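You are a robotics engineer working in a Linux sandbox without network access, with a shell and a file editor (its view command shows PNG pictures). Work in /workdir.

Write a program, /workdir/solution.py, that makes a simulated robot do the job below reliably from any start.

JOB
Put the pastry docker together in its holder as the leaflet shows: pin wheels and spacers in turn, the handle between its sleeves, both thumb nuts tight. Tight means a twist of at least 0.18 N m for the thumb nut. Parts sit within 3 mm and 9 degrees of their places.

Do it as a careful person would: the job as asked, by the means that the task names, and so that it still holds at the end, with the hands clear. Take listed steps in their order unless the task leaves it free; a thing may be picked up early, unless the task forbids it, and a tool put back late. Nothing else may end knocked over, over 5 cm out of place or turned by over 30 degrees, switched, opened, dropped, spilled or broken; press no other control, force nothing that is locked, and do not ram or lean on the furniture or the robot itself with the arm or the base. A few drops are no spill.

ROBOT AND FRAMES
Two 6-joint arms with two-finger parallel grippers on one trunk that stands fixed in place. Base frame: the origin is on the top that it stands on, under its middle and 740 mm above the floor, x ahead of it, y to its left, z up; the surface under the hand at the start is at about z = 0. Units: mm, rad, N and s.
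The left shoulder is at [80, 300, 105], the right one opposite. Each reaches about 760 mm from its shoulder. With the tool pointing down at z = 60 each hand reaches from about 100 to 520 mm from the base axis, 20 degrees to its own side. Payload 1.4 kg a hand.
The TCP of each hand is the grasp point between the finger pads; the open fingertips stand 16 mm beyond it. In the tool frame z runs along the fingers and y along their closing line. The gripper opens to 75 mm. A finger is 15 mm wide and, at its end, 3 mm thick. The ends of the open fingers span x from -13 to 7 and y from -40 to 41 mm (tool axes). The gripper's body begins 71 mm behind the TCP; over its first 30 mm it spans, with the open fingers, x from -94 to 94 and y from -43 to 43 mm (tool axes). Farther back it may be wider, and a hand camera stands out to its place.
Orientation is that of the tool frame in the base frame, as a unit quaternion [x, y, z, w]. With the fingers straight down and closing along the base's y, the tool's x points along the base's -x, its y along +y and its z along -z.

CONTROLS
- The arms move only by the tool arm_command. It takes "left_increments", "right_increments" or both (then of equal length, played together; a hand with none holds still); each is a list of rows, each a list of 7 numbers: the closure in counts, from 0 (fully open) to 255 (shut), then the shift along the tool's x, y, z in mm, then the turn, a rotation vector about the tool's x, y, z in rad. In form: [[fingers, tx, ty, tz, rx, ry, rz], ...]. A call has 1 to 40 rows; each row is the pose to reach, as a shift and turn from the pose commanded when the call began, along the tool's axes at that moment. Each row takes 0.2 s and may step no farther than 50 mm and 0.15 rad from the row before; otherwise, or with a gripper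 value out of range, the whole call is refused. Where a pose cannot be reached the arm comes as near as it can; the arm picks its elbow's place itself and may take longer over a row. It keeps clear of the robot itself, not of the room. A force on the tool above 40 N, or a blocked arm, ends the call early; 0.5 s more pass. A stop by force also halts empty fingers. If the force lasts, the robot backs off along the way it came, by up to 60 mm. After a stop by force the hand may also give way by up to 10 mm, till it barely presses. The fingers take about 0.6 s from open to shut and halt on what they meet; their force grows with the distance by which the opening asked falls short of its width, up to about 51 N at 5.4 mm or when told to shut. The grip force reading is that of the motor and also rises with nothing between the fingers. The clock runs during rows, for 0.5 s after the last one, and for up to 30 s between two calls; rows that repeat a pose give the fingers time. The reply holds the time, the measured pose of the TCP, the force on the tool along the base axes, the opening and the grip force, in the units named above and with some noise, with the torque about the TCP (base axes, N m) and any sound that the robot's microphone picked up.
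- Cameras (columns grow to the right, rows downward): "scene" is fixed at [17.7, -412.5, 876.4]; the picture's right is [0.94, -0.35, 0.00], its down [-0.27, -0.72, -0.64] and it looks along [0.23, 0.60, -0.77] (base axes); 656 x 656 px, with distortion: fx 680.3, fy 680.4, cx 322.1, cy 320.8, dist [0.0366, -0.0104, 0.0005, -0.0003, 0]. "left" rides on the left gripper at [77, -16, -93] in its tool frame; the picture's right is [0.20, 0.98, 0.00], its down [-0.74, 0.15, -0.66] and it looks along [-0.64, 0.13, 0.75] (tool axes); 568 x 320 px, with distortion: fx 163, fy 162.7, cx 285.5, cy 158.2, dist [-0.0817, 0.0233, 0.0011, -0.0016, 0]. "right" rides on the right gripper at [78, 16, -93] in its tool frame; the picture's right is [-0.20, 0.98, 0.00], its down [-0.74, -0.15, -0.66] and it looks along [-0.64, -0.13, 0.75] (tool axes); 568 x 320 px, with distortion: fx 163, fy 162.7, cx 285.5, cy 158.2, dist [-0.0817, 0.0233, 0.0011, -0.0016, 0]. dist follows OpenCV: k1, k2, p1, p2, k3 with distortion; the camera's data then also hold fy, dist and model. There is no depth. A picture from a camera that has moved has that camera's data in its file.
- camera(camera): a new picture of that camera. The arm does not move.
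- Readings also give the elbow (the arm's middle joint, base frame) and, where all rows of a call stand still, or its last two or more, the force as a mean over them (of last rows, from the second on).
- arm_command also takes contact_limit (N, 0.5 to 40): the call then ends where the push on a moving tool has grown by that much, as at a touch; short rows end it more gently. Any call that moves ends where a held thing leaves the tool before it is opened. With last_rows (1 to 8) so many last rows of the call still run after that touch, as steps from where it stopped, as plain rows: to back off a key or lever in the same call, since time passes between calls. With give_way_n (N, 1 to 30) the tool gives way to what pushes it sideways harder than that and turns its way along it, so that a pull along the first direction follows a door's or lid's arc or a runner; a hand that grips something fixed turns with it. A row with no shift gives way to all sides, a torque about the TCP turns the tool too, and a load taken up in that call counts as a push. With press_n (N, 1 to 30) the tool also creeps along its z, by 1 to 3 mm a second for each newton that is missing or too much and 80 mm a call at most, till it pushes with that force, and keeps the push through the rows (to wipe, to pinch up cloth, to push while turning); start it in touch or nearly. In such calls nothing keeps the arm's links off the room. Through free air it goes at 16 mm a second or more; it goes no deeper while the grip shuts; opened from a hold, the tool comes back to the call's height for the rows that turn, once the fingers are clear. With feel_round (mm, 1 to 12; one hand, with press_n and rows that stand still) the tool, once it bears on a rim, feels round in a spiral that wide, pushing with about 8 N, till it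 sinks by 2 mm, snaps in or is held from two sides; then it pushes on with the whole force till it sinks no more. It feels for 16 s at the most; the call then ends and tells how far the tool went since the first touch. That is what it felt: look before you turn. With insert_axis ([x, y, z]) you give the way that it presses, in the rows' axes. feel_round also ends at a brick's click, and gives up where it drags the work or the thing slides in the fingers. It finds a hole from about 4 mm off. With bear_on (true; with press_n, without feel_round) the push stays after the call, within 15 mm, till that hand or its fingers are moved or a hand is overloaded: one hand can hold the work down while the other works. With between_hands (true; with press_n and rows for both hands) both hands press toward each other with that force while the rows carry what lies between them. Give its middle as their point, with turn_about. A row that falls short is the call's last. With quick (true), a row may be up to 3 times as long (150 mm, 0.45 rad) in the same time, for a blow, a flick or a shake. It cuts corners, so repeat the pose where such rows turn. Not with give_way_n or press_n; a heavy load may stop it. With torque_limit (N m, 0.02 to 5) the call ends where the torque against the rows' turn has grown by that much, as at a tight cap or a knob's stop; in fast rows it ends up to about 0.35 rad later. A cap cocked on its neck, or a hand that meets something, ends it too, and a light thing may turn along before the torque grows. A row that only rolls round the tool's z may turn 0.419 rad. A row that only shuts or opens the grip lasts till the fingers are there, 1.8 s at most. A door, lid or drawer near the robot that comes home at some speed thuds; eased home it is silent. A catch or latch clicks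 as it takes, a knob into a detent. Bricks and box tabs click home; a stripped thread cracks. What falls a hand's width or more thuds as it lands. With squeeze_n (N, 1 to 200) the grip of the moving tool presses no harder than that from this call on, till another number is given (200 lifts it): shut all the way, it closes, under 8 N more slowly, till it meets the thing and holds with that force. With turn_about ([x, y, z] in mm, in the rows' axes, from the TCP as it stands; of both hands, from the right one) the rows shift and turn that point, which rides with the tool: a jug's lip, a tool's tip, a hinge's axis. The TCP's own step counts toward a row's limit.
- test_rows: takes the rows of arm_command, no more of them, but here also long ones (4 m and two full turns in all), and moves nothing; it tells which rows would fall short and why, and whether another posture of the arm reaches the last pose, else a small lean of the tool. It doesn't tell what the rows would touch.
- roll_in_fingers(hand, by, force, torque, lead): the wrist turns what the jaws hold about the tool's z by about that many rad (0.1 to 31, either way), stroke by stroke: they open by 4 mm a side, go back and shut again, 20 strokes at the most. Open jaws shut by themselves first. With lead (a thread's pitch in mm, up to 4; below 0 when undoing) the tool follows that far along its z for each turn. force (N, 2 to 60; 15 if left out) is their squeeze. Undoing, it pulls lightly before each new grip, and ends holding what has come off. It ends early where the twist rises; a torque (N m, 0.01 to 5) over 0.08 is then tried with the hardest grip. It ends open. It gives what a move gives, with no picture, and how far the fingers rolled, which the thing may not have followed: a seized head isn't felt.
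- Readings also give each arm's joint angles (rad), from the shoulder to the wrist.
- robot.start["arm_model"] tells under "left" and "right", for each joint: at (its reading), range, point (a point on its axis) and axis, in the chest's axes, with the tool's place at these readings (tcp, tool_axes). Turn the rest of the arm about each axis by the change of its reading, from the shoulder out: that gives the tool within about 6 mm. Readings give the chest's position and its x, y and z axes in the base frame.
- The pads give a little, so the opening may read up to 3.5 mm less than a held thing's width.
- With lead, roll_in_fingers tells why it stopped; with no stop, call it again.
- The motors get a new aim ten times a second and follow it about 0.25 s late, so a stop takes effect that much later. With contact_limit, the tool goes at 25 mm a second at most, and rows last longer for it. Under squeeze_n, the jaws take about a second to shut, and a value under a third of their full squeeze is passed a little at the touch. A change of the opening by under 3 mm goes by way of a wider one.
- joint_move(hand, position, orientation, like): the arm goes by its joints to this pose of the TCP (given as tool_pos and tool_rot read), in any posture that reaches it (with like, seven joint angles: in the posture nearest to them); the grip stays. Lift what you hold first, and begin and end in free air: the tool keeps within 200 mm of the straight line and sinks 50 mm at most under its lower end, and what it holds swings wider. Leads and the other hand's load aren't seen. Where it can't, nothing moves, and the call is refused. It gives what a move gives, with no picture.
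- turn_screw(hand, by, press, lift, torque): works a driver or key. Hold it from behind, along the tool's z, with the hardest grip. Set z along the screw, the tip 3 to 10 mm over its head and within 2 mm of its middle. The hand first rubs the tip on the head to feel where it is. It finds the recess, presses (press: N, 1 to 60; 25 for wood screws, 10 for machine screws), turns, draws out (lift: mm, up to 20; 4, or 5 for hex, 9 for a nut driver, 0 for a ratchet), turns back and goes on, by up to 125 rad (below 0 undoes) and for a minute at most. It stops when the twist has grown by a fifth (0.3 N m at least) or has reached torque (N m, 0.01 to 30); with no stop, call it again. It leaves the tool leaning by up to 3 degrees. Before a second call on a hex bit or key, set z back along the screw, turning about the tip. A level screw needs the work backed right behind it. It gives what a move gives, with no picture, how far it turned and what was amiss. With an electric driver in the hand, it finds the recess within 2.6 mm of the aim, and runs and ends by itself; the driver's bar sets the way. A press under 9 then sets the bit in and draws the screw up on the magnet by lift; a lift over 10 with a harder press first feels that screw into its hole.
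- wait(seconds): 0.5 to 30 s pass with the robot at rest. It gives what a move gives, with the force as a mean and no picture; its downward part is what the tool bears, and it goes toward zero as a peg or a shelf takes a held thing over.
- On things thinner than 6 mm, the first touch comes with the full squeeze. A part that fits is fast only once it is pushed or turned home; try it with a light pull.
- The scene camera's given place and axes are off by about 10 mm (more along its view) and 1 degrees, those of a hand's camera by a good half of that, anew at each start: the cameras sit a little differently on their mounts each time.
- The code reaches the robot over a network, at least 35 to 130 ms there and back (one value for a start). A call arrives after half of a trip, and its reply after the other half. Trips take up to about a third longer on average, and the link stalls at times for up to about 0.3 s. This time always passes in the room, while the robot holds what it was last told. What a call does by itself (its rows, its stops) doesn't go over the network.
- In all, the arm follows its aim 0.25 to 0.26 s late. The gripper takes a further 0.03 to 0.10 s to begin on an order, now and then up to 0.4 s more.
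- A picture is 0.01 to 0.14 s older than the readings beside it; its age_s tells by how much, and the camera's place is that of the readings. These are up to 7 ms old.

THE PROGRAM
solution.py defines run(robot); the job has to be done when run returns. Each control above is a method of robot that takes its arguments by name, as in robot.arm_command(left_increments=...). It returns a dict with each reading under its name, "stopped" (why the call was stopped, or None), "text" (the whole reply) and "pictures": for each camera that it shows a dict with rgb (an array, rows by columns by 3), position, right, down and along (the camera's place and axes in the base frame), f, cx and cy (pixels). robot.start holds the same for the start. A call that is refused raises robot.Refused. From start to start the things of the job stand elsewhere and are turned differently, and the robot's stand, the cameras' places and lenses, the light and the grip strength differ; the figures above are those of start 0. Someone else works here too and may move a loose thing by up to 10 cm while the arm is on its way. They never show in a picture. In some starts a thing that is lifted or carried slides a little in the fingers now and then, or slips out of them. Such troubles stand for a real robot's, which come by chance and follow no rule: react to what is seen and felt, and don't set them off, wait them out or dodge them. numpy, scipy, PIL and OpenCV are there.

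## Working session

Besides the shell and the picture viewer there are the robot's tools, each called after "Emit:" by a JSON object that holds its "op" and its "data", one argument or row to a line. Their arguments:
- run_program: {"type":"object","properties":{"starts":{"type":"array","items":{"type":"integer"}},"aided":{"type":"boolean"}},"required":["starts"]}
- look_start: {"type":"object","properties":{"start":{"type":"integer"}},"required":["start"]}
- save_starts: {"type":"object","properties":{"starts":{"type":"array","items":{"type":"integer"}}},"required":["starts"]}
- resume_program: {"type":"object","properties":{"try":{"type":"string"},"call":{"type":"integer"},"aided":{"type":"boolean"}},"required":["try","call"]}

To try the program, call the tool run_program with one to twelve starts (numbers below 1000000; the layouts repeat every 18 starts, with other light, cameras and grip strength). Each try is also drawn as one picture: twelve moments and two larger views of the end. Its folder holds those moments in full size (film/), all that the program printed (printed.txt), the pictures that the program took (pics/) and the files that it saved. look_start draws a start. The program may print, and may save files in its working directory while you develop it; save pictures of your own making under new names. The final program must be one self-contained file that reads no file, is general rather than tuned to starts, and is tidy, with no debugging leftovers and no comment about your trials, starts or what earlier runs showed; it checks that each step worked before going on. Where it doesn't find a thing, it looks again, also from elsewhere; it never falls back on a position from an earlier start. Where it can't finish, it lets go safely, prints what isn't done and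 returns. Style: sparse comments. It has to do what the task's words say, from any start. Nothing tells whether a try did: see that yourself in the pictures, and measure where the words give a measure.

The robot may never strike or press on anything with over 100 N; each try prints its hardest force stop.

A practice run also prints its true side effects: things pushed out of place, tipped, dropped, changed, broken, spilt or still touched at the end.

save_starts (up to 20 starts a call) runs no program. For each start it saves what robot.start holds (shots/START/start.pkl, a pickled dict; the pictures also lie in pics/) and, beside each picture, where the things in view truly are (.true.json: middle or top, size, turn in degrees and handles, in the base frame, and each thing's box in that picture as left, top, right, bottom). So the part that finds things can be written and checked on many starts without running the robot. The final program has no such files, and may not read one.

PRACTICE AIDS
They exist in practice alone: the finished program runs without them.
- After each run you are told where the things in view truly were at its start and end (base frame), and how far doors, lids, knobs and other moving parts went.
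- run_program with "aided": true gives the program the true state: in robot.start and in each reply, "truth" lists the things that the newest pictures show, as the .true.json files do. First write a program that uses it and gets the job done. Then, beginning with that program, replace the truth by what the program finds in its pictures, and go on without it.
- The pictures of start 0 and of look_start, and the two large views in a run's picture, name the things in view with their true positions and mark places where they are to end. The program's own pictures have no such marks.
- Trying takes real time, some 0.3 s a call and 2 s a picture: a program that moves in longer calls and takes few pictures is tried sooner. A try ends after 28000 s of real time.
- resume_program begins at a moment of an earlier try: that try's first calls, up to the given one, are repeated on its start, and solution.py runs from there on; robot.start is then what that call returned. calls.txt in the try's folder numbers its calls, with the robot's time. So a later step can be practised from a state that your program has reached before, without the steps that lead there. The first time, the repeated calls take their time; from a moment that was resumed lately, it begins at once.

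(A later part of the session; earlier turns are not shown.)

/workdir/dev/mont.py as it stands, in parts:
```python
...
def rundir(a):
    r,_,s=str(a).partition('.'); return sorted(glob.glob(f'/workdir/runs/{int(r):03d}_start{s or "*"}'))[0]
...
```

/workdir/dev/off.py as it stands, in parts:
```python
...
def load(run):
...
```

```bash
cd /workdir; for f in runs/02[57]*/trace.txt runs/034*/trace.txt; do echo -n "${f:5:11} "; sed -n '/=== step 11/,/=== step 12/p' $f | grep "sink\|lowered" | head -4 | awk '{if($3=="sink") printf "%s ",$6; else printf "L%s%s%s ",$4,$5,$6}'; echo; done | grep L; cd dev; cat lk.py; python3 - <<'E'
from ck import *
L=pickle.load(open(rundir('34.41')+'/log.pkl','rb'))
for i in range(438,445):
    n,k,x=L[i]
    if 'left_tool_pos' in x: print(i,n,len(k.get('left_increments',[])),x['left_tool_pos'],x['left_grip_width'],x['left_contact_force'],x['stopped'],[l for l in x['text'].split('\n') if 'reach' in l or 'heard' in l])
E
python3 lk.py 34.41 3 85 427 438 446 449
```

```text
025_start12 L[-0.30.73.9] 
027_start18 60.8 L[0.7-1. 
027_start19 66.3 L[0.50.35.2] 
027_start20 67.3 L[-0.50.85.6] 
027_start23 66.0 L[1.2-0.4 
027_start26 67.0 L[1.6-0.3 
027_start28 67.9 L[1.-1.3 
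027_start35 66.1 L[-1.61.1.7] 
034_start29 64.1 L[-1.0.25. 
034_start30 66.0 L[1.50.24.3] 
034_start31 65.0 L[0.60.1.8] 
034_start39 60.8 L[-0.6-1.94.4] 
034_start41 64.5 L[16.39.221.9] 
034_start45 66.0 L[0.4-1. 
"""lk.py RUN.start k crop calls...: pictures of looks with the fitted outlines"""
from off import *
def getlooks(run):
    r,arms,pics,_=load(run); LK={l['call']:l for l in pickle.load(open(r.dir+'/looks.pkl','rb'))}
    return r,arms,{p[0]:p for p in pics},LK
def mkview(arms,P,LK,c):
    v=view(arms,P[c]); l=LK[c]; a=v.arm
    a.errors[11:]=untwist(inv(a.drawn_mount)@l['mount']); v.pose=l['pose']; v.cover_hand(); return v,l
if __name__=='__main__':
    r,arms,P,LK=getlooks(sys.argv[1]); k=int(sys.argv[2]); rad=int(sys.argv[3]); ims=[]
    for c in map(int,sys.argv[4:]):
        v,l=mkview(arms,P,LK,c); T=[Thing(kk,p,None) for kk,p,lm in l['things']]
        if l['load']: T.append(Thing(l['load'][0],l['tool']@l['load'][1],None))
        box=(apply(l['tool'],[0,0,10.]),rad) if rad else None
        ims+=[overlay(v,[],k,box),overlay(v,T,k,box,T)]
    mont(ims,'/workdir/v/a.png',4 if rad else 2,1)
439 arm_command 2 [275.7, 263.7, 193.5] 23.8 [1.7, -1.2, 0.6] None []
440 arm_command 12 [275.9, 263.5, 168.9] 23.4 [1.2, -3.3, 4.4] None []
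441 arm_command 4 [277.7, 263.6, 164.6] 23.4 [1.3, -3.3, 3.4] None []
442 arm_command 8 [291.0, 273.4, 122.1] 23.7 [1.8, -0.5, 14.4] None []
443 arm_command 1 [275.3, 264.1, 101.6] 38.7 [0.7, -2.4, 1.4] None []
444 arm_command 6 [275.4, 265.1, 201.3] 38.7 [-0.5, 0.8, -2.1] None []
```

View /workdir/v/a.png

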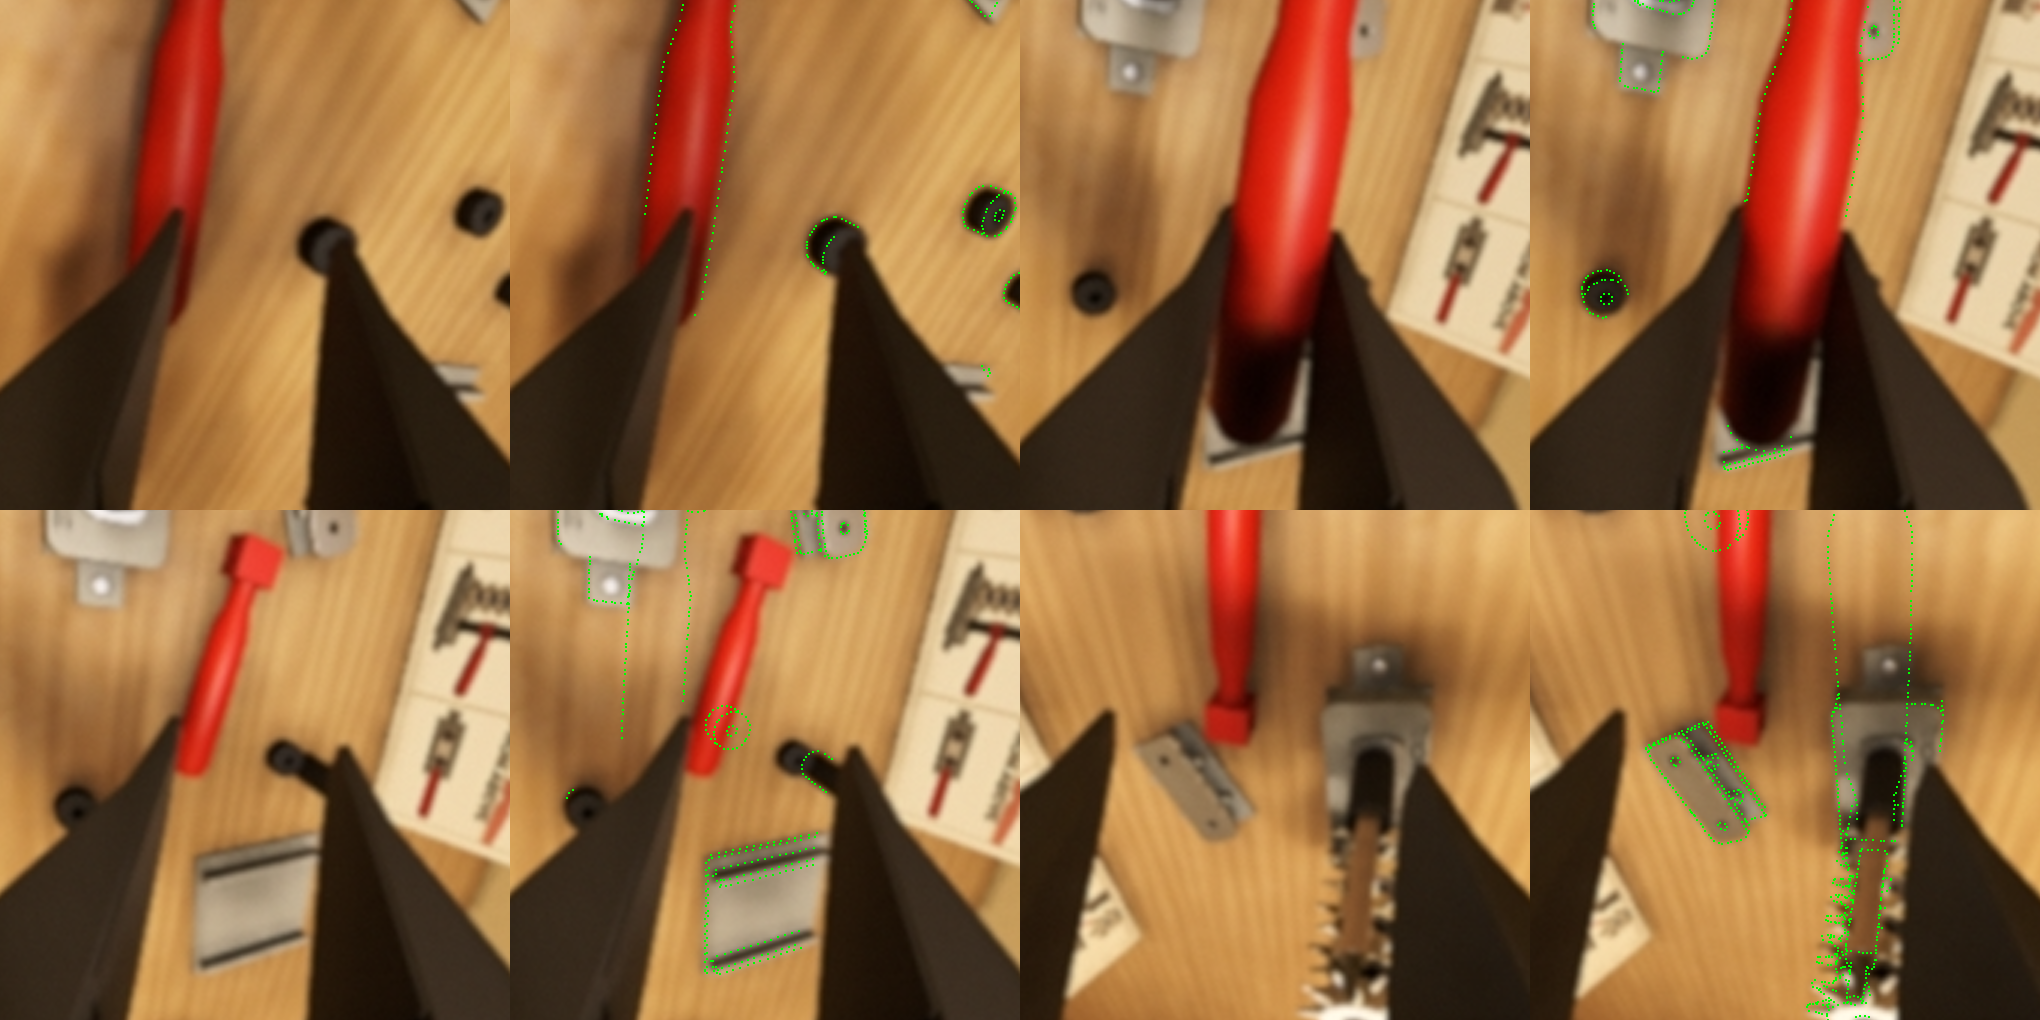

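```bash
cd /workdir; for s in 42 33; do echo "-- $s"; (sed -n '1,/=== step 0/p' runs/034_start$s/trace.txt | head -24;  sed -n '/=== step 8/,$p' runs/034_start$s/trace.txt | head -14) | cut -c1-130; done; echo -- 31; grep -B3 "no room" runs/034_start31/trace.txt | grep -v refind | cut -c1-110 | head -20; cd dev; python3 lk.py 34.32 3 70 392 410 415 427
```

```text
-- 42
[80 104s] survey [] [-456.  565.] ho86 fr57 bo0 pl91 ra0 ha94 wh94 wh91 wh90 wh90 wh87 sp93 sp91 sp87 sp83 sl83 sl80 nu89 nu87
[81 140s] pick spacer [117.6 364.    6. ] left tilt 12
[82 159s] NOTE left hand out of reach, approached as far as the arm can: row 14 (row 14: the arm would meet the robot's body; shor
[84 160s]   look l[19, -27, 43, -12, 4, -28] fix [-1.2  0.3 -0.3] n7 
[84 160s]   refind spacer True 0.70 [-0.  0. -0.]
[85 160s] SETBACK there is no room at the spacer < pick<make_room<prepare<work<run<run<run<<module><_run_code<_run_module
[86 162s] === step 0 frame
[308 495s] === step 8 spacer
[308 495s] pick spacer [117.4 364.3   6. ] left tilt 28
[309 511s] NOTE left hand out of reach, approached as far as the arm can: row 16 (row 16: the arm would meet the robot's body; sho
[311 512s]   look l[9, -10, 43, -10, 11, -22] fix [-1.5  0.5 -0.6] n2 
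[311 512s]   refind spacer True 0.56 [-0.2 -0.  -0. ]
[312 512s] SETBACK there is no room at the spacer < pick<fetch<advance<mount<work<run<run<run<<module><_run_code<_run_modu
[313 513s] pick spacer [117.3 364.2   6. ] left tilt 28
[314 536s] NOTE left hand out of reach, approached as far as the arm can: row 3 (row 3: the arm would meet the robot's body; short
[316 537s]   look l[3, -12, 45, -9, 12, -26] fix [-1.2  0.7 -0.5] n2 
[316 537s]   refind spacer True 0.52 [-0.2  0.   0. ]
[317 537s] SETBACK there is no room at the spacer < pick<fetch<advance<mount<work<run<run<run<<module><_run_code<_run_modu
[318 538s] unblock spacer
[318 538s] SETBACK no way was found to take the spacer < fetch<advance<mount<work<run<run<run<<module><_run_code<_run_module_as
[319 540s] pick spacer [117.2 364.4   6. ] left tilt 28
-- 33
[80 100s] survey [] [-420.  590.] ho84 fr59 bo0 pl65 ra0 ha92 wh93 wh92 wh91 wh87 wh86 sp97 sp96 sp93 sp86 sl79 sl75 nu88 nu85
[81 136s] pick nut [248.7  69.1   7. ] right tilt 24
[84 167s]   look r[62, 19, 2, -47, 3, 6] fix [1.3 0.2 0.4] n13 
[84 167s]   refind nut True 0.63 [-0.  0. -0.]
[94 177s]   picked w23.9
[94 177s] set_down nut [350.   0.   0.]
[97 180s]   look r[43, 21, -1, -43, 14, 30] fix [ 0.8 -0.7 -0.4] n10 load nut 0.53 d[-1.6 -0.2  0.9] [-3.  2. -0.] w23.9
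[102 193s]   sink 63.7 -> 0.1 (aim -1.0) (3,) [3.1 1.7] n5 rz 23.9 F [1.8 1.6 5.4] w23.9
[104 195s] === step 0 frame
[328 502s] === step 8 spacer
[328 502s] pick spacer [122.1 351.5   6. ] left tilt 16
[329 525s] NOTE left hand out of reach, approached as far as the arm can: row 15 (row 15: the arm would meet the robot's body; sho
[331 526s]   look l[34, -50, 50, -16, 5, 25] fix [ 0.2 -0.5  0.3] n3 
[331 526s]   refind spacer False 0.13 [0. 0. 0.]
[331 526s] SETBACK the spacer is gone from its place < pick<fetch<advance<mount<work<run<run<run<<module><_run_code<_run_modu
[332 528s] SEARCH spacer [121.8 351.6   6. ]
[335 532s]   look l[35, -17, 26, -14, 1, 0] fix [ 0.  -0.1 -0.2] n4  frame [ 0.4 -0.3  0. ] [0.1 0.  0.3]
[338 537s]   look l[-35, -20, 29, -14, 0, 0] fix [-0.1 -0.4 -0. ] n6  frame [-0.1  0.2  0. ] [-0.2 -0.   0.3]
[341 542s]   look l[0, -17, 21, -19, 0, 0] fix [ 0.4 -0.4 -0.2] n8  frame [-0.2  0.6 -0.1] [ 0.  -0.2  1.2]
[344 546s]   look l[0, -17, 21, -18, 0, 70] fix [ 0.4 -0.4  0.1] n5  frame [-0.2 -0.1  0. ] [ 0.1 -0.1  0.1]
[347 551s]   look l[20, -15, 13, -24, -30, 80] fix [-0.2 -0.1 -0. ] n7  frame [ 0.  -0.1 -0. ] [ 0.3 -0.   1.1]
[350 554s]   look l[25, 3, 4, -21, -20, 90] fix [ 0.8 -0.1 -0.4] n5  frame [ 0.1 -0.1  0. ] [0.5 0.1 1.1]
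[354 564s]   look l[-70, -15, 19, -19, 0, 0] fix [ 0.3 -0.1  0.1] n10  frame [-0.3  0.3  0.1] [ 0.1 -0.1  0.1]
-- 31
[344 497s] pick wheel [169.  219.9   7. ] left tilt 24
[347 502s]   look l[-20, -29, 45, -9, -24, -101] fix [ 0.5  0.5 -0.6] n7  frame [0.2 0.4 0.1] [-0.   0.1  0.4]
[348 502s] SETBACK there is no room at the wheel < pick<fetch<advance<mount<work<run<run<run<<module><_run_cod
[349 504s] pick wheel [169.1 219.2   7. ] left tilt 24
[352 508s]   look l[-25, -42, 51, -21, -19, -47] fix [-1.2  0.1 -0.9] n4  frame [0.1 0.2 0.1] [-0.   0.1  0.1]
[353 508s] SETBACK there is no room at the wheel < pick<fetch<advance<mount<work<run<run<run<<module><_run_cod
[354 510s] pick wheel [169.8 218.8   7. ] left tilt 16
[357 512s]   look l[-32, -34, 47, -19, -14, -55] fix [ 0.   0.3 -0.2] n7  frame [-0.1  0.4  0. ] [-0.   0.   0
[358 512s] SETBACK there is no room at the wheel < pick<fetch<advance<mount<work<run<run<run<<module><_run_cod
[359 514s] pick wheel [170.  218.9   7. ] left tilt 16
[363 524s]   look l[-37, -32, 46, -14, 15, 83] fix [ 0.7 -1.8 -0.4] n3 
[364 524s] SETBACK there is no room at the wheel < pick<fetch<advance<mount<work<run<run<run<<module><_run_cod
[365 525s] pick wheel [169.7 219.7   7. ] left tilt 16
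[369 534s]   look l[-31, -31, 45, -12, -16, -87] fix [ 0.5  0.5 -0.5] n7  frame [0.2 0.2 0.1] [-0.1  0.1 -0.2]
[370 534s] SETBACK there is no room at the wheel < pick<fetch<advance<mount<work<run<run<run<<module><_run_cod
[371 535s] pick wheel [169.4 219.2   7. ] left tilt 24
[375 546s]   look l[-47, -26, 43, -7, 22, 109] fix [ 1.3 -2.1 -1. ] n1 
[376 546s] SETBACK there is no room at the wheel < pick<fetch<advance<mount<work<run<run<run<<module><_run_cod
```

```bash
cd /workdir; wc -l src/*; cat src/a_geometry.py src/b_arm.py
```

```text
  102 src/a_geometry.py
  341 src/b_arm.py
  194 src/c_view.py
  154 src/d_shapes.py
  211 src/e_scene.py
  146 src/f_find.py
  206 src/g_table.py
  184 src/h_plan.py
  457 src/i_job.py
 1995 total
"""Puts the pastry docker together in its holder. Lengths are in mm, poses are 4x4 matrices."""
import contextlib
import copy
import functools
import itertools

import cv2
import numpy as np
from scipy.linalg import block_diag
from scipy.spatial import ConvexHull
from scipy.spatial.transform import Rotation

X, Y, Z = range(3)
DEG = np.pi / 180
DOWN = np.diag([-1.0, 1, -1, 1])
inv = np.linalg.inv
norm = np.linalg.norm


class Setback(Exception):
    """A step that did not work and may be tried again."""


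# Geometry

def shift(x=0.0, y=0.0, z=0.0):
    offset = np.stack(np.broadcast_arrays(x, y, z), -1)
    pose = np.zeros(offset.shape[:-1] + (4, 4)) + np.eye(4)
    pose[..., :3, 3] = offset
    return pose


def spin(axis, angle):
    pose = np.zeros(np.shape(angle) + (4, 4)) + np.eye(4)
    i, j = (axis + 1) % 3, (axis + 2) % 3
    pose[..., i, i] = pose[..., j, j] = np.cos(angle)
    pose[..., j, i] = np.sin(angle)
    pose[..., i, j] = -pose[..., j, i]
    return pose


def twist(motion):
    motion = np.asarray(motion, float)
    pose = shift(*motion.T[:3])
    pose[..., :3, :3] = Rotation.from_rotvec(motion[..., 3:]).as_matrix()
    return pose


def untwist(pose):
    turn = Rotation.from_matrix(pose[..., :3, :3]).as_rotvec()
    return np.concatenate([pose[..., :3, 3], turn], -1)


def apply(pose, points):
    points = np.asarray(points, float)
    origin = pose[..., :3, 3] if points.ndim == 1 else pose[..., None, :3, 3]
    return points @ np.swapaxes(pose[..., :3, :3], -1, -2) + origin


def adjoint(pose):
    turn = pose[:3, :3]
    return np.block([[turn, np.cross(pose[:3, 3], turn.T).T], [np.zeros((3, 3)), turn]])


def heading(pose):
    return np.arctan2(pose[1, 0], pose[0, 0])


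def apart(one, other):
    return norm(one[:2, 3] - other[:2, 3])


def grid(*axes):
    return np.array(list(itertools.product(*axes)), float).T


def block(x, y, top, radius=0.0, length=0.0, width=0.0, yaw=0.0, slope=0.0):
    """An obstacle on the table: a rectangle grown by radius that leans along its length by slope."""
    return [x, y, top, radius, length / 2, width / 2, yaw, slope]


def block_round(points, radius=0.0):
    (x, y), (length, width), angle = cv2.minAreaRect(points[:, :2].astype(np.float32))
    return block(x, y, points[:, Z].max() + radius, radius, length, width, angle * DEG)


def clearance(balls, radii, blocks):
    """The least gap between each set of balls and the blocks."""
    gap = np.full(balls.shape[:-1], 60, np.float32)
    bx, by, bz = np.moveaxis(balls.astype(np.float32), -1, 0)
    ceiling = bz - radii - 60
    for x, y, top, radius, length, width, yaw, slope in blocks:
        near = ceiling < top
        dx, dy, z = bx[near] - x, by[near] - y, bz[near]
        along = np.abs(dx * np.cos(yaw) + dy * np.sin(yaw) - slope * z) - length
        across = np.abs(dy * np.cos(yaw) - dx * np.sin(yaw)) - width
        side = np.hypot(np.maximum(along, 0), np.maximum(across, 0))
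        side += np.minimum(np.maximum(along, across), 0) - radius
        distance = np.hypot(np.maximum(side, 0), np.maximum(z - top, 0))
        distance += np.minimum(np.maximum(side, z - top), 0)
        gap[near] = np.minimum(gap[near], distance - np.broadcast_to(radii, near.shape)[near])
    return gap.min(-1)


# The arms

class Chain:
    """An arm's kinematics. A posture is six joint angles, zero with the tool straight down."""

    AXES = (Z, Y, Y, Y, X, Z)
    REST = np.array([0, 0, 1, 1, 1, 0]) * np.pi / 2

    def __init__(self, model, chest):
        joints = np.flatnonzero(norm(model["axis"], axis=1))
        moved, points, signs = shift(*chest), [], []
        for joint, rest, rest_axis in zip(joints, self.REST, self.AXES):
            point, axis = np.array(model["point"][joint]), np.array(model["axis"][joint])
            points.append(apply(moved, point))
            signs.append(np.sign(moved[rest_axis, :3] @ axis))
            turn = twist(np.r_[0, 0, 0, axis * (rest - model["at"][joint])])
            moved = moved @ shift(*point) @ turn @ shift(*-point)
        points[4] = points[5] = np.array([points[5][X], points[5][Y], points[4][Z]])
        self.base = points[0]
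        self.links = np.diff(points, axis=0, prepend=0)
        self.links[1:, Y] = 0
        self.flange = shift(*(apply(moved, model["tcp"]) - points[5])) @ DOWN
        self.joints, self.signs = joints, np.array(signs)
        self.low, self.high = np.sort(self.posture(np.transpose(model["range"])), 0)

    def posture(self, readings):
        return (readings[..., self.joints] - self.REST) * self.signs

    def frames(self, posture):
        frame, frames = np.eye(4), []
        for joint, axis in enumerate(self.AXES):
            frame = frame @ shift(*self.links[joint]) @ spin(axis, posture[..., joint])
            frames.append(frame)
        return frames

    def tool(self, posture):
        return self.frames(posture)[-1] @ self.flange

    def solve(self, tool):
        """The elbow-up posture for each tool pose, NaN where it is too far."""
        wrist = tool @ inv(self.flange)
        x, y, z = np.moveaxis(wrist[..., :3, 3] - self.base, -1, 0)
        swing = np.arctan2(y, x)
        turn = spin(Z, -swing) @ wrist
        pitch = np.arctan2(turn[..., 0, 2], turn[..., 2, 2])
        lean = -np.arcsin(np.clip(turn[..., 1, 2], -1, 1))
        roll = np.arctan2(turn[..., 1, 0], turn[..., 1, 1])
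        rise, upper, fore, drop = self.links[1:5, Z] + 1j * self.links[1:5, X]
        span = z + 1j * np.hypot(x, y) - rise - drop * np.exp(1j * pitch)
        cosine = (abs(span) ** 2 - abs(upper) ** 2 - abs(fore) ** 2) / (2 * abs(upper * fore))
        elbow = np.arccos(np.where(abs(cosine) < 1, cosine, np.nan)) - np.angle(fore / upper)
        shoulder = np.angle(span) - np.angle(upper + fore * np.exp(1j * elbow))
        return np.stack([swing, shoulder, elbow, pitch - shoulder - elbow, lean, roll], -1)

    def stance(self, swing, reach, height, tilt, lean=0, roll=0):
        """The posture with the wrist at this place about the base; angles in degrees."""
        wrist = shift(*self.base[:2]) @ spin(Z, swing * DEG) @ shift(reach, 0, height)
        turn = spin(Y, -tilt * DEG) @ spin(X, lean * DEG) @ spin(Z, roll * DEG)
        return self.solve(wrist @ turn @ self.flange)

    def margin(self, posture):
        gap = np.minimum(posture - self.low, self.high - posture).min(-1)
        return np.nan_to_num(gap, nan=-1)


def hand_balls(opening, camera):
    """Balls (x, y, z, radius) in the tool frame that fill the fingers, the palm and the camera."""
    balls = []
    for z, radius, back in ((13.5, 2, 3), (5, 2.5, -4), (-5, 3.2, -13), (-16, 5, -22),
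                            (-29, 7.5, -33), (-43, 10, -50), (-57, 13, -74)):
        for x in np.linspace(back, 7 - radius, int((7 - back) / (5 + radius)) + 1):
            balls += [[x, side * (opening / 2 + radius), z, radius] for side in (-1, 1)]
    balls += [[x, y, -75, 11] for x, y in grid(np.linspace(-84, -4, 6), range(-34, 35, 17)).T]
    balls += [[-44, 0, z, 32] for z in (-105, -140)]
    balls += [[*point, 9] for point in np.linspace([0, 0, -112], camera, 5)[:-1]]
    return np.array(balls + [[*(camera + [5, 0, -6]), 21]])


class Link:
    """The robot and its newest readings."""

    def __init__(self, robot):
        self.robot, self.reply = robot, robot.start

    def call(self, control, **arguments):
        try:
            reply = getattr(self.robot, control)(**arguments)
        except self.robot.Refused as refusal:
            raise Setback(f"{control} was refused: {refusal}") from refusal
        if control not in ("camera", "test_rows"):
            self.reply = reply
        return reply


class Arm:
    """Moves one arm in true coordinates, by way of its calibration."""

    def __init__(self, link, side):
        self.link, self.side = link, side
        model = link.reply["arm_model"][side]
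        self.chain = Chain(model, link.reply["chest position"])
        self.outward = np.sign(self.chain.base[Y])
        start = self.chain.tool(self.chain.posture(np.array(model["at"])))
        self.drawn_mount = inv(start) @ camera_pose(link.reply["pictures"][side])
        self.errors = np.zeros(17)
        self.local = np.eye(4)
        self.closure = 0
        self.load = None
        self.rest = self.posture
        self.failures = []

    def reading(self, name):
        return np.array(self.link.reply[f"{self.side}_{name}"])

    @property
    def posture(self):
        return self.chain.posture(self.reading("joint angles"))

    @property
    def read_pose(self):
        return self.chain.tool(self.posture)

    @property
    def height(self):
        """The tool's height by the joints alone, which new pictures do not shift."""
        return (inv(self.local) @ self.tool())[Z, 3]

    @property
    def opening(self):
        return float(self.reading("grip_width"))

    @property
    def mount(self):
        return self.drawn_mount @ twist(self.errors[11:])

    @property
    def stand(self):
        base = shift(*self.chain.base)
        return base @ twist(np.r_[self.errors[6:11], 0]) @ inv(base)

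    def tool(self, posture=None):
        posture = self.posture if posture is None else posture
        return self.local @ self.stand @ self.chain.tool(posture + self.errors[:6])

    def solve(self, tool):
        return self.chain.solve(inv(self.local @ self.stand) @ tool) - self.errors[:6]

    def camera(self, posture):
        """The camera's pose, and how each calibration error moves it, in its own axes."""
        stand = self.stand
        frames = [stand @ frame for frame in self.chain.frames(posture + self.errors[:6])]
        pose = frames[-1] @ self.chain.flange @ self.mount
        back = inv(pose)
        joints = [adjoint(back @ frame)[:, 3 + axis] for frame, axis in zip(frames, Chain.AXES)]
        footing = adjoint(back @ stand @ shift(*self.chain.base))[:, :5]
        return pose, np.hstack([np.transpose(joints), footing, np.eye(6)])

    def gap(self, postures, blocks, opening, load=None):
        """The room that arm, hand and load have at each posture; negative if out of range.

        Room to the arm's own body counts less, since the robot keeps clear of that by itself.
        """
        usable = self.chain.margin(postures) > 0.02
        gaps = np.full(usable.shape, -50.0)
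        frames = self.chain.frames(postures[usable] + self.errors[:6])
        frames = [self.local @ self.stand @ frame for frame in frames]
        tools = frames[5] @ self.chain.flange
        hand = hand_balls(opening, self.drawn_mount[:3, 3])
        hand = hand if load is None else np.vstack([hand, load])
        fore = apply(frames[2], np.outer(np.linspace(0, 1, 6), self.chain.links[3]))
        wrist = apply(frames[4], [[0, 0, 0], [55, 0, 0]])
        gaps[usable] = np.min([clearance(apply(tools, hand[:, :3]), hand[:, 3], blocks),
                               clearance(np.hstack([fore, wrist]), 42, blocks),
                               9 + 0.4 * self.own_gap(postures[usable], load)], 0)
        return gaps

    def own_gap(self, postures, load):
        """The room to the arm's own base and upper arm, with the wide hand that the robot assumes."""
        flanks = [[x, y, z, 11] for x, y, z in grid((-83, -42, 0), (-54, 54), (-72, -92)).T]
        hand = np.vstack([hand_balls(75, self.drawn_mount[:3, 3]), flanks, *([] if load is None else [load])])
        frames = self.chain.frames(postures)
        balls = apply(frames[5] @ self.chain.flange, hand[:, :3])
        x, y, z = np.moveaxis(apply(inv(frames[1]), balls), -1, 0)
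        upper = np.sqrt(x * x + y * y + (z - z.clip(0, 200)) ** 2) - hand[:, 3] - 48
        base = [block(*self.chain.base[:2], 130, 50), block(*self.chain.base[:2], 60, 7, 72, 200)]
        return np.minimum(upper.min(-1, initial=60), clearance(balls, hand[:, 3], base))

    def blocks(self, posture):
        """The arm as an obstacle to the other."""
        joints = np.array([frame[:3, 3] for frame in self.chain.frames(posture)])
        tool = self.tool(posture)
        return ([block_round(joints[[0, 2]], 55), block_round(joints[2:], 55),
                 block_round(apply(tool, self.drawn_mount[None, :3, 3]), 27)]
                + [block_round(apply(tool, body)) for body in hand_bodies(30)])

    def steps(self, start, goal, length=35, angle=0.125):
        """Postures along the straight way in joint space, without the start."""
        tools = self.chain.tool(np.linspace(start, goal, 9))
        motion = untwist(inv(tools[:-1]) @ tools[1:]) * 8
        count = max(norm(motion[:, :3], axis=1).max() / length,
                    norm(motion[:, 3:], axis=1).max() / angle)
        return np.linspace(start, goal, int(count) + 2)[1:]

    def route(self, goal, blocks, opening):
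        """Corner postures of a free way to the goal."""
        start = self.posture
        load = None if self.load is None else self.load.balls
        ends = np.clip([start, goal], self.chain.low + 0.03, self.chain.high - 0.03)
        ends = self.gap(ends, blocks, opening, load)

        def free(one, other):
            way = self.steps(one, other, 9, 0.07)
            spare = [end - 1.5 + np.abs(way - posture).max(1) * 25
                     for end, posture in zip(ends, (start, goal))]
            return np.all(self.gap(way, blocks, opening, load) > np.minimum(14, np.min(spare, 0)))

        if free(start, goal):
            return [goal]
        random, heads, tails = np.random.default_rng(0), [], []
        for shares, back, spread in ((random.uniform(-0.1, 1.1, (600, 1)), -0.2, 1),
                                     (random.choice([0.05, 0.95], (600, 1)), -0.5, 1.2)):
            vias = random.normal(size=(600, 6)) * [0.25, 0.3, 0.3, 0.3, 0.25, 0.4] * spread
            vias += start + (goal - start) * shares + [0, back, 0, 0, 0, 0]
            vias = vias[self.gap(vias, blocks, opening, load) > 20]
            for via in sorted(vias, key=lambda via: norm(via - start) + norm(via - goal))[:120]:
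                head, tail = free(start, via), free(via, goal)
                if head and tail:
                    return [via, goal]
                heads += [via] * int(head)
                tails += [via] * int(tail)
            for head, tail in itertools.product(heads[-15:], tails[-15:]):
                if free(head, tail):
                    return [head, tail, goal]
        raise Setback("no free way")

    def rows(self, motions):
        rows = [[self.closure, *motion] for motion in np.asarray(motions, float).tolist()]
        return {f"{self.side}_increments": rows}

    def command(self, motions, **options):
        return self.link.call("arm_command", **self.rows(motions), **options)["stopped"]

    def motions(self, postures):
        if np.isnan(postures).any():
            raise Setback("out of reach")
        return untwist(inv(self.read_pose) @ self.chain.tool(np.array(postures)))

    def follow(self, postures, **options):
        for first in range(0, len(postures), 24):
            if stopped := self.command(self.motions(postures[first:first + 24]), **options):
                return stopped
        return None

    def travel(self, goal, blocks, opening=None):
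        way = [self.posture]
        for corner in self.route(goal, blocks, max(self.opening, opening or 0)):
            way += [*self.steps(way[-1], corner), corner]
        if opening is not None:
            self.closure = closure(opening)
        stopped = self.follow(way[1:])
        self.local = np.eye(4)
        if stopped:
            raise Setback(f"the arm was held up: {stopped}")
        if np.abs(self.posture - goal).max() > 0.12:
            self.failures.append(goal)
            raise Setback("the arm fell short")

    def line(self, goal, stride=16):
        """Postures along the tool's straight way to the goal."""
        start = self.tool()
        motion = untwist(inv(start) @ goal)
        count = int(max(norm(motion[:3]) / stride, norm(motion[3:]) / 0.1)) + 1
        shares = np.minimum(np.arange(1, count + 2) / count, 1)
        return self.solve(start @ twist(np.outer(shares, motion)))

    def reaches(self, goal):
        rows = self.rows(self.motions(self.line(goal)))
        return "fall short" not in self.link.call("test_rows", **rows)["text"]

    def slide(self, goal, stride=16, **options):
        if stopped := self.follow(self.line(goal, stride), **options):
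            raise Setback(f"the hand was held up: {stopped}")

    def settle(self, goal, tolerance=0.5, tries=4):
        """Takes out what the soft joints leave of a move."""
        for _ in range(tries):
            miss = untwist(inv(self.tool()) @ goal)
            if norm(miss[:3]) < tolerance and norm(miss[3:]) < 0.012:
                return
            if norm(miss[:3]) > 15 or norm(miss[3:]) > 0.14 or self.command([0.75 * miss]):
                self.failures.append(self.solve(goal))
                raise Setback("the hand did not get to its place")

    def swing(self, axis, home, angle, step=8 * DEG, **options):
        """Turns the hand about the axis's z till it is at this angle from the pose home."""
        now = untwist(self.tool() @ inv(home))[5]
        angles = np.linspace(now, angle, int(abs(angle - now) / step) + 2)[1:]
        return self.follow(self.solve(axis @ spin(Z, angles) @ inv(axis) @ home), **options)

    def set_fingers(self, opening, **options):
        self.closure = closure(opening)
        self.command(np.zeros((1, 6)), **options)

    def over(self, goal):
        return (self.tool() - goal)[Z, 3]

    @property
    def axes(self):
        """The room's axes as the rows have to name them."""
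        moved = self.chain.tool(self.solve(shift(*np.eye(3) * -0.1) @ self.tool()))
        axes = (inv(self.read_pose) @ moved)[:, :3, 3] / -0.1
        return np.where(np.isnan(axes), self.tool()[:3, :3], axes)

    @property
    def down(self):
        return (-self.axes[Z]).tolist()

    def sink(self, goal, height, force=4, wriggles=()):
        """Presses down till the tool is at this height over goal or stalls; gives its height."""
        wriggles = [0, *wriggles]
        while wriggles and (before := self.over(goal)) > height:
            count = 8 if wriggles[0] else int(np.clip((before - height) / 2.5 + 2, 4, 12))
            angles = np.arange(count) * np.pi / 3.5
            rows = np.column_stack([np.sin(angles), np.sin(2 * angles)]) @ self.axes[:2] * wriggles[0]
            stopped = self.command(np.pad(rows, ((0, 0), (0, 3))), press_n=force, insert_axis=self.down)
            if stopped:
                raise Setback(f"the press was stopped: {stopped}")
            if before - self.over(goal) < 1.2:
                wriggles.pop(0)
        return self.over(goal)


def closure(opening):
    return int(np.clip((75 - opening) * 3.4, 0, 255))


def camera_pose(picture):
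    axes = np.transpose([picture["right"], picture["down"], picture["along"]])
    return twist(np.r_[picture["position"], Rotation.from_matrix(axes).as_rotvec()])
```

```bash
cd /workdir; cat src/h_plan.py
```

```text
# Planning

def grip(point, tilt, pad, turn=np.eye(4)):
    """The tool's pose in a part's frame, with the pad's point (x, z) at this point of the part."""
    return shift(*point) @ turn @ spin(Y, -tilt * DEG) @ DOWN @ shift(-pad[0], 0, -pad[1])


TILTS = {24: 0, 32: 0.5, 16: 0.5, 40: 3, 6: 3, -12: 5, -28: 7, 52: 7}
FLAT_TILTS = {58: 9, 66: 10, 76: 11, 88: 13, 102: 15, 116: 15, -58: 12, -72: 13, -88: 15, -102: 16, -116: 16}
SIDEWAYS = spin(X, np.pi / 2) @ spin(Z, -np.pi / 2)
GRIPS = {
    "wheel": [(cost, grip((0, 0, 7.5), tilt, (0, 10.5))) for tilt, cost in TILTS.items()],
    "spacer": [(cost, grip((0, 0, 7), tilt, (1, 11.5))) for tilt, cost in (TILTS | FLAT_TILTS).items()],
    "nut": [(cost, grip((0, 0, 9), tilt, (2, 11.5))) for tilt, cost in TILTS.items()]
           + [(cost, grip((0, 0, 7), tilt, (2, 11))) for tilt, cost in FLAT_TILTS.items()],
    "sleeve": [(cost + extra, grip((0, 0, height), tilt, (-2, 6)))
               for tilt, cost in TILTS.items() for height, extra in ((28, 0), (18, 1.5))]
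              + [(cost, grip((0, 0, 28), tilt, (1, 10.5))) for tilt, cost in FLAT_TILTS.items()],
    "handle": [(abs(lean) / 6 + abs(tilt - 20) / 15 + (along > 50) * 3,
                grip((along, 0, 12.2), tilt, (1, 8.5 + (45 - abs(45 - abs(lean))) / 7),
                     spin(X, lean * DEG) @ spin(Z, turn)))
               for lean in (0, -10, 10, -18, 18, -25, 25, -65, 65, -77, 77, 90) for turn in (0, np.pi)
               for tilt in (-15, 5, 20, 35) for along in (48, 74)],
    "plate": [(cost + extra + abs(lean) / 2, grip((0, 0, 2.5), tilt, pad, spin(X, lean * DEG)))
              for tilt, cost in TILTS.items() for lean in (0, -12, 12, -18, 18)
              for pad, extra in (((0, 9.5), 0), ((1, 11.5), 2), ((3, 13.8), 6))[:3 - bool(lean)]],
    "frame": [(abs(tilt - 40) / 5 + pad[1] / 3 + extra,
               grip((BAR, 0, height), tilt, pad, spin(Z, turn) @ SIDEWAYS))
              for tilt in (12, 26, 33, 40, 47) for pad in ((-2, 6), (1, 10)) for turn in (0, np.pi)
              for height, extra in ((45, 0), (80, 10))]
             + [(0, grip((AXLE, 0, 114), tilt, (-2, 6), spin(Z, turn * DEG)))
                for tilt in (12, 28) for turn in range(-90, 91, 30)]}
WIDTHS = {"wheel": 52, "spacer": 21.5, "sleeve": 22, "nut": 25, "handle": 22.5, "plate": 29.5,
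          "frame": 10}
OPENINGS = {"wheel": 75, "spacer": 42, "sleeve": 44, "nut": 45, "handle": 38, "plate": 41, "frame": 32}
AZIMUTH = 15 * DEG
HOVER = 65
POOR, DETOUR = 16, 8


def flip(kind):
    middle = shift(z=SHAPES[kind].centre[Z])
    return middle @ spin(X, np.pi) @ inv(middle)


def turns(kind):
    """The turns that leave a part as it was."""
    step = AZIMUTH if kind in ROUND else np.pi if kind == "plate" else 2 * np.pi
    ways = spin(Z, np.arange(0, 6.28, step))
    return ways if kind in ("nut", "frame") else np.concatenate([ways, flip(kind) @ ways])


class Place:
    """Where a part is to go: an offset from another thing, and the way down to there."""

    def __init__(self, kind, base, offset, entry, release=0.0):
        self.kind, self.base, self.offset, self.entry = kind, base, offset, entry
        self.heights = [entry + (9 if entry > 0 else HOVER), max(entry, release), release]
        self.screwed = kind == "nut" and entry > 0
        self.part = None
        self.turned = 0

    @property
    def pose(self):
        return self.offset if self.base is None else self.base.pose @ self.offset


def rate(arm, tools, heights, blocks, opening):
    """How good each tool pose is to come down to, and minus infinity where it cannot be done."""
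    postures = arm.solve(shift(z=np.reshape(heights, (-1,) + (1,) * (tools.ndim - 2)) + 3) @ tools)
    hand = hand_balls(opening, arm.drawn_mount[:3, 3])
    lowest = (apply(tools, hand[:, :3])[..., Z] - hand[:, 3]).min(-1) + min(heights)
    margin = arm.chain.margin(postures).min(0)
    for failure in arm.failures:
        margin[(np.abs(postures - failure).max(-1) < 0.14).any(0)] = -1
    postures[:, (lowest < -0.5) | (margin < 0.02)] = np.nan
    gap = arm.gap(postures, blocks, opening).min(0)
    strain = np.abs(postures[0, ..., 4:]).sum(-1) + 3 * np.maximum(-0.7 - postures[-1, ..., 2], 0)
    risk = 3 * np.maximum(5 - gap, 0) + 200 * np.maximum(0.09 - margin, 0)
    return np.where(gap > 0, np.minimum(gap, 14) + 20 * np.minimum(margin, 0.25) - 2 * strain - risk, -np.inf)


def rate_picks(arm, kind, pose, grips, blocks):
    tools = pose @ turns(kind) @ grips[:, None]
    return rate(arm, tools, [HOVER, 30, 0], blocks, OPENINGS[kind]), tools


def rate_places(arm, place, grips, blocks):
    """Like rate_picks; also for how many steps of azimuth the hand can then turn clockwise."""
    tools = place.pose @ turns(place.kind) @ grips[:, None]
    scores = rate(arm, tools, place.heights, blocks, WIDTHS[place.kind] + 14)
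    strokes = np.zeros(scores.shape, int)
    if place.screwed:
        ahead = np.array([np.roll(scores, step, 1) for step in range(8)])
        worst = np.minimum.accumulate(ahead)[3:] + 3 * np.arange(5)[:, None, None]
        scores, strokes = worst.max(0), worst.argmax(0) + 3
    return scores, tools, strokes


def best_transfer(arms, kind, pose, place, obstacles):
    """The best way to bring a part straight to the place: its score, the arm and the pick pose."""
    costs, grips = map(np.array, zip(*GRIPS[kind]))
    best = -np.inf, None, None
    for arm in arms:
        blocks = obstacles(arm)
        scores, tools = rate_picks(arm, kind, pose, grips, blocks)
        usable = np.isfinite(scores.max(1))
        if usable.any():
            ends = rate_places(arm, place, grips[usable], blocks)[0].max(1)
            scores = scores[usable] + (ends - costs[usable])[:, None]
            if scores.max() > best[0]:
                best = scores.max(), arm, tools[usable][np.unravel_index(scores.argmax(), scores.shape)]
    return best


def best_screwing(arms, place, obstacles, active):
    """The arm, tool pose and stroke that are best for turning a nut that sits on its stud."""
    costs, grips = map(np.array, zip(*GRIPS["nut"]))
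    options = []
    for arm in arms:
        scores, tools, strokes = rate_places(arm, place, grips, obstacles(arm))
        scores += 4 * (arm is active) - costs[:, None]
        best = np.unravel_index(scores.argmax(), scores.shape)
        options.append((scores[best], arm, tools[best], strokes[best] * AZIMUTH))
    score, arm, tool, stroke = max(options, key=lambda option: option[0])
    if score == -np.inf:
        raise Setback("there is no room to turn the nut")
    return arm, tool, stroke


def free_spots(kind, rest, near, blocks):
    """Resting poses for a part on open table, the handiest first."""
    spots = grid(range(170, 440, 45), range(-405, 590, 45)).T
    spots = spots[np.argsort(norm((spots - [280, near[Y]]) * [1.5, 1], axis=1))]
    rest = shift(z=-apply(rest, SHAPES[kind].corners)[:, Z].min()) @ rest
    yaws = [0] if Thing(kind, rest, None).upright else np.arange(0, 6.28 / (1 + (kind == "plate")), np.pi / 4)
    for spot, yaw in itertools.product(spots, yaws):
        pose = shift(*spot) @ spin(Z, yaw) @ rest
        if clearance(Thing(kind, pose, None).balls[:, :3], 0, blocks) > 35:
            yield pose


def best_relay(arms, part, place, obstacles):
    """A free spot on the way to the place, with the arm and pick pose that get the part there."""
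    grips = np.array([tool for _, tool in GRIPS[part.kind]])
    present = functools.partial(obstacles, ahead=False)
    able = [arm for arm in arms if rate_picks(arm, part.kind, part.pose, grips, present(arm))[0].max() > -np.inf]
    near = (part.middle + place.pose[:3, 3]) / 2
    rest = max(RESTS[part.kind], key=lambda rest: rest[Z, :3] @ part.pose[Z, :3])
    spots = free_spots(part.kind, rest, near, present(None) + obstacles(None))
    best = -np.inf, None, None, None
    for tried, pose in enumerate(itertools.islice(spots, 80 * bool(able))):
        stop = Place(part.kind, None, pose, 0)
        onward = best_transfer(arms, part.kind, pose, place, obstacles)[0]
        if onward - DETOUR > best[0]:
            there, arm, tool = best_transfer(able, part.kind, part.pose, stop, present)
            best = max(best, (min(there, onward) - DETOUR, arm, tool, stop), key=lambda option: option[0])
        if best[0] > 18 - tried / 2:
            break
    return best


def best_handover(arms, part, place, obstacles):
    """Like best_relay, with a pose in the air at which the other arm can take the part."""
    grips = np.array([tool for _, tool in GRIPS[part.kind]])
    best = -np.inf, None, None, None
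    for giver, taker in (arms, arms[::-1]):
        blocks, others = obstacles(giver), obstacles(taker)
        picks, tools = rate_picks(giver, part.kind, part.pose, grips, blocks)
        usable = np.flatnonzero(np.isfinite(picks[:, 0]))
        for z, x, y, yaw in grid((55, 85), (260, 320), (40, -30), np.arange(-5, 6) / 2).T:
            pose = shift(x, y * taker.outward, z) @ spin(Z, yaw - np.pi / 2)
            if not len(usable) or clearance(Thing(part.kind, pose, None).corners, 0, blocks) < 15:
                continue
            there = rate(giver, pose @ grips[usable], [20, 0], blocks, 30) + picks[usable, 0]
            for score, way in zip(there, usable):
                if score - DETOUR > best[0] + 1:
                    crowded = others + giver.blocks(giver.solve(pose @ grips[way]))
                    onward = best_transfer([taker], part.kind, pose, place, lambda _: crowded)[0]
                    if min(score, onward) - DETOUR > best[0] + 1:
                        best = min(score, onward) - DETOUR, giver, tools[way, 0], Place(part.kind, None, pose, 0)
    return best
```

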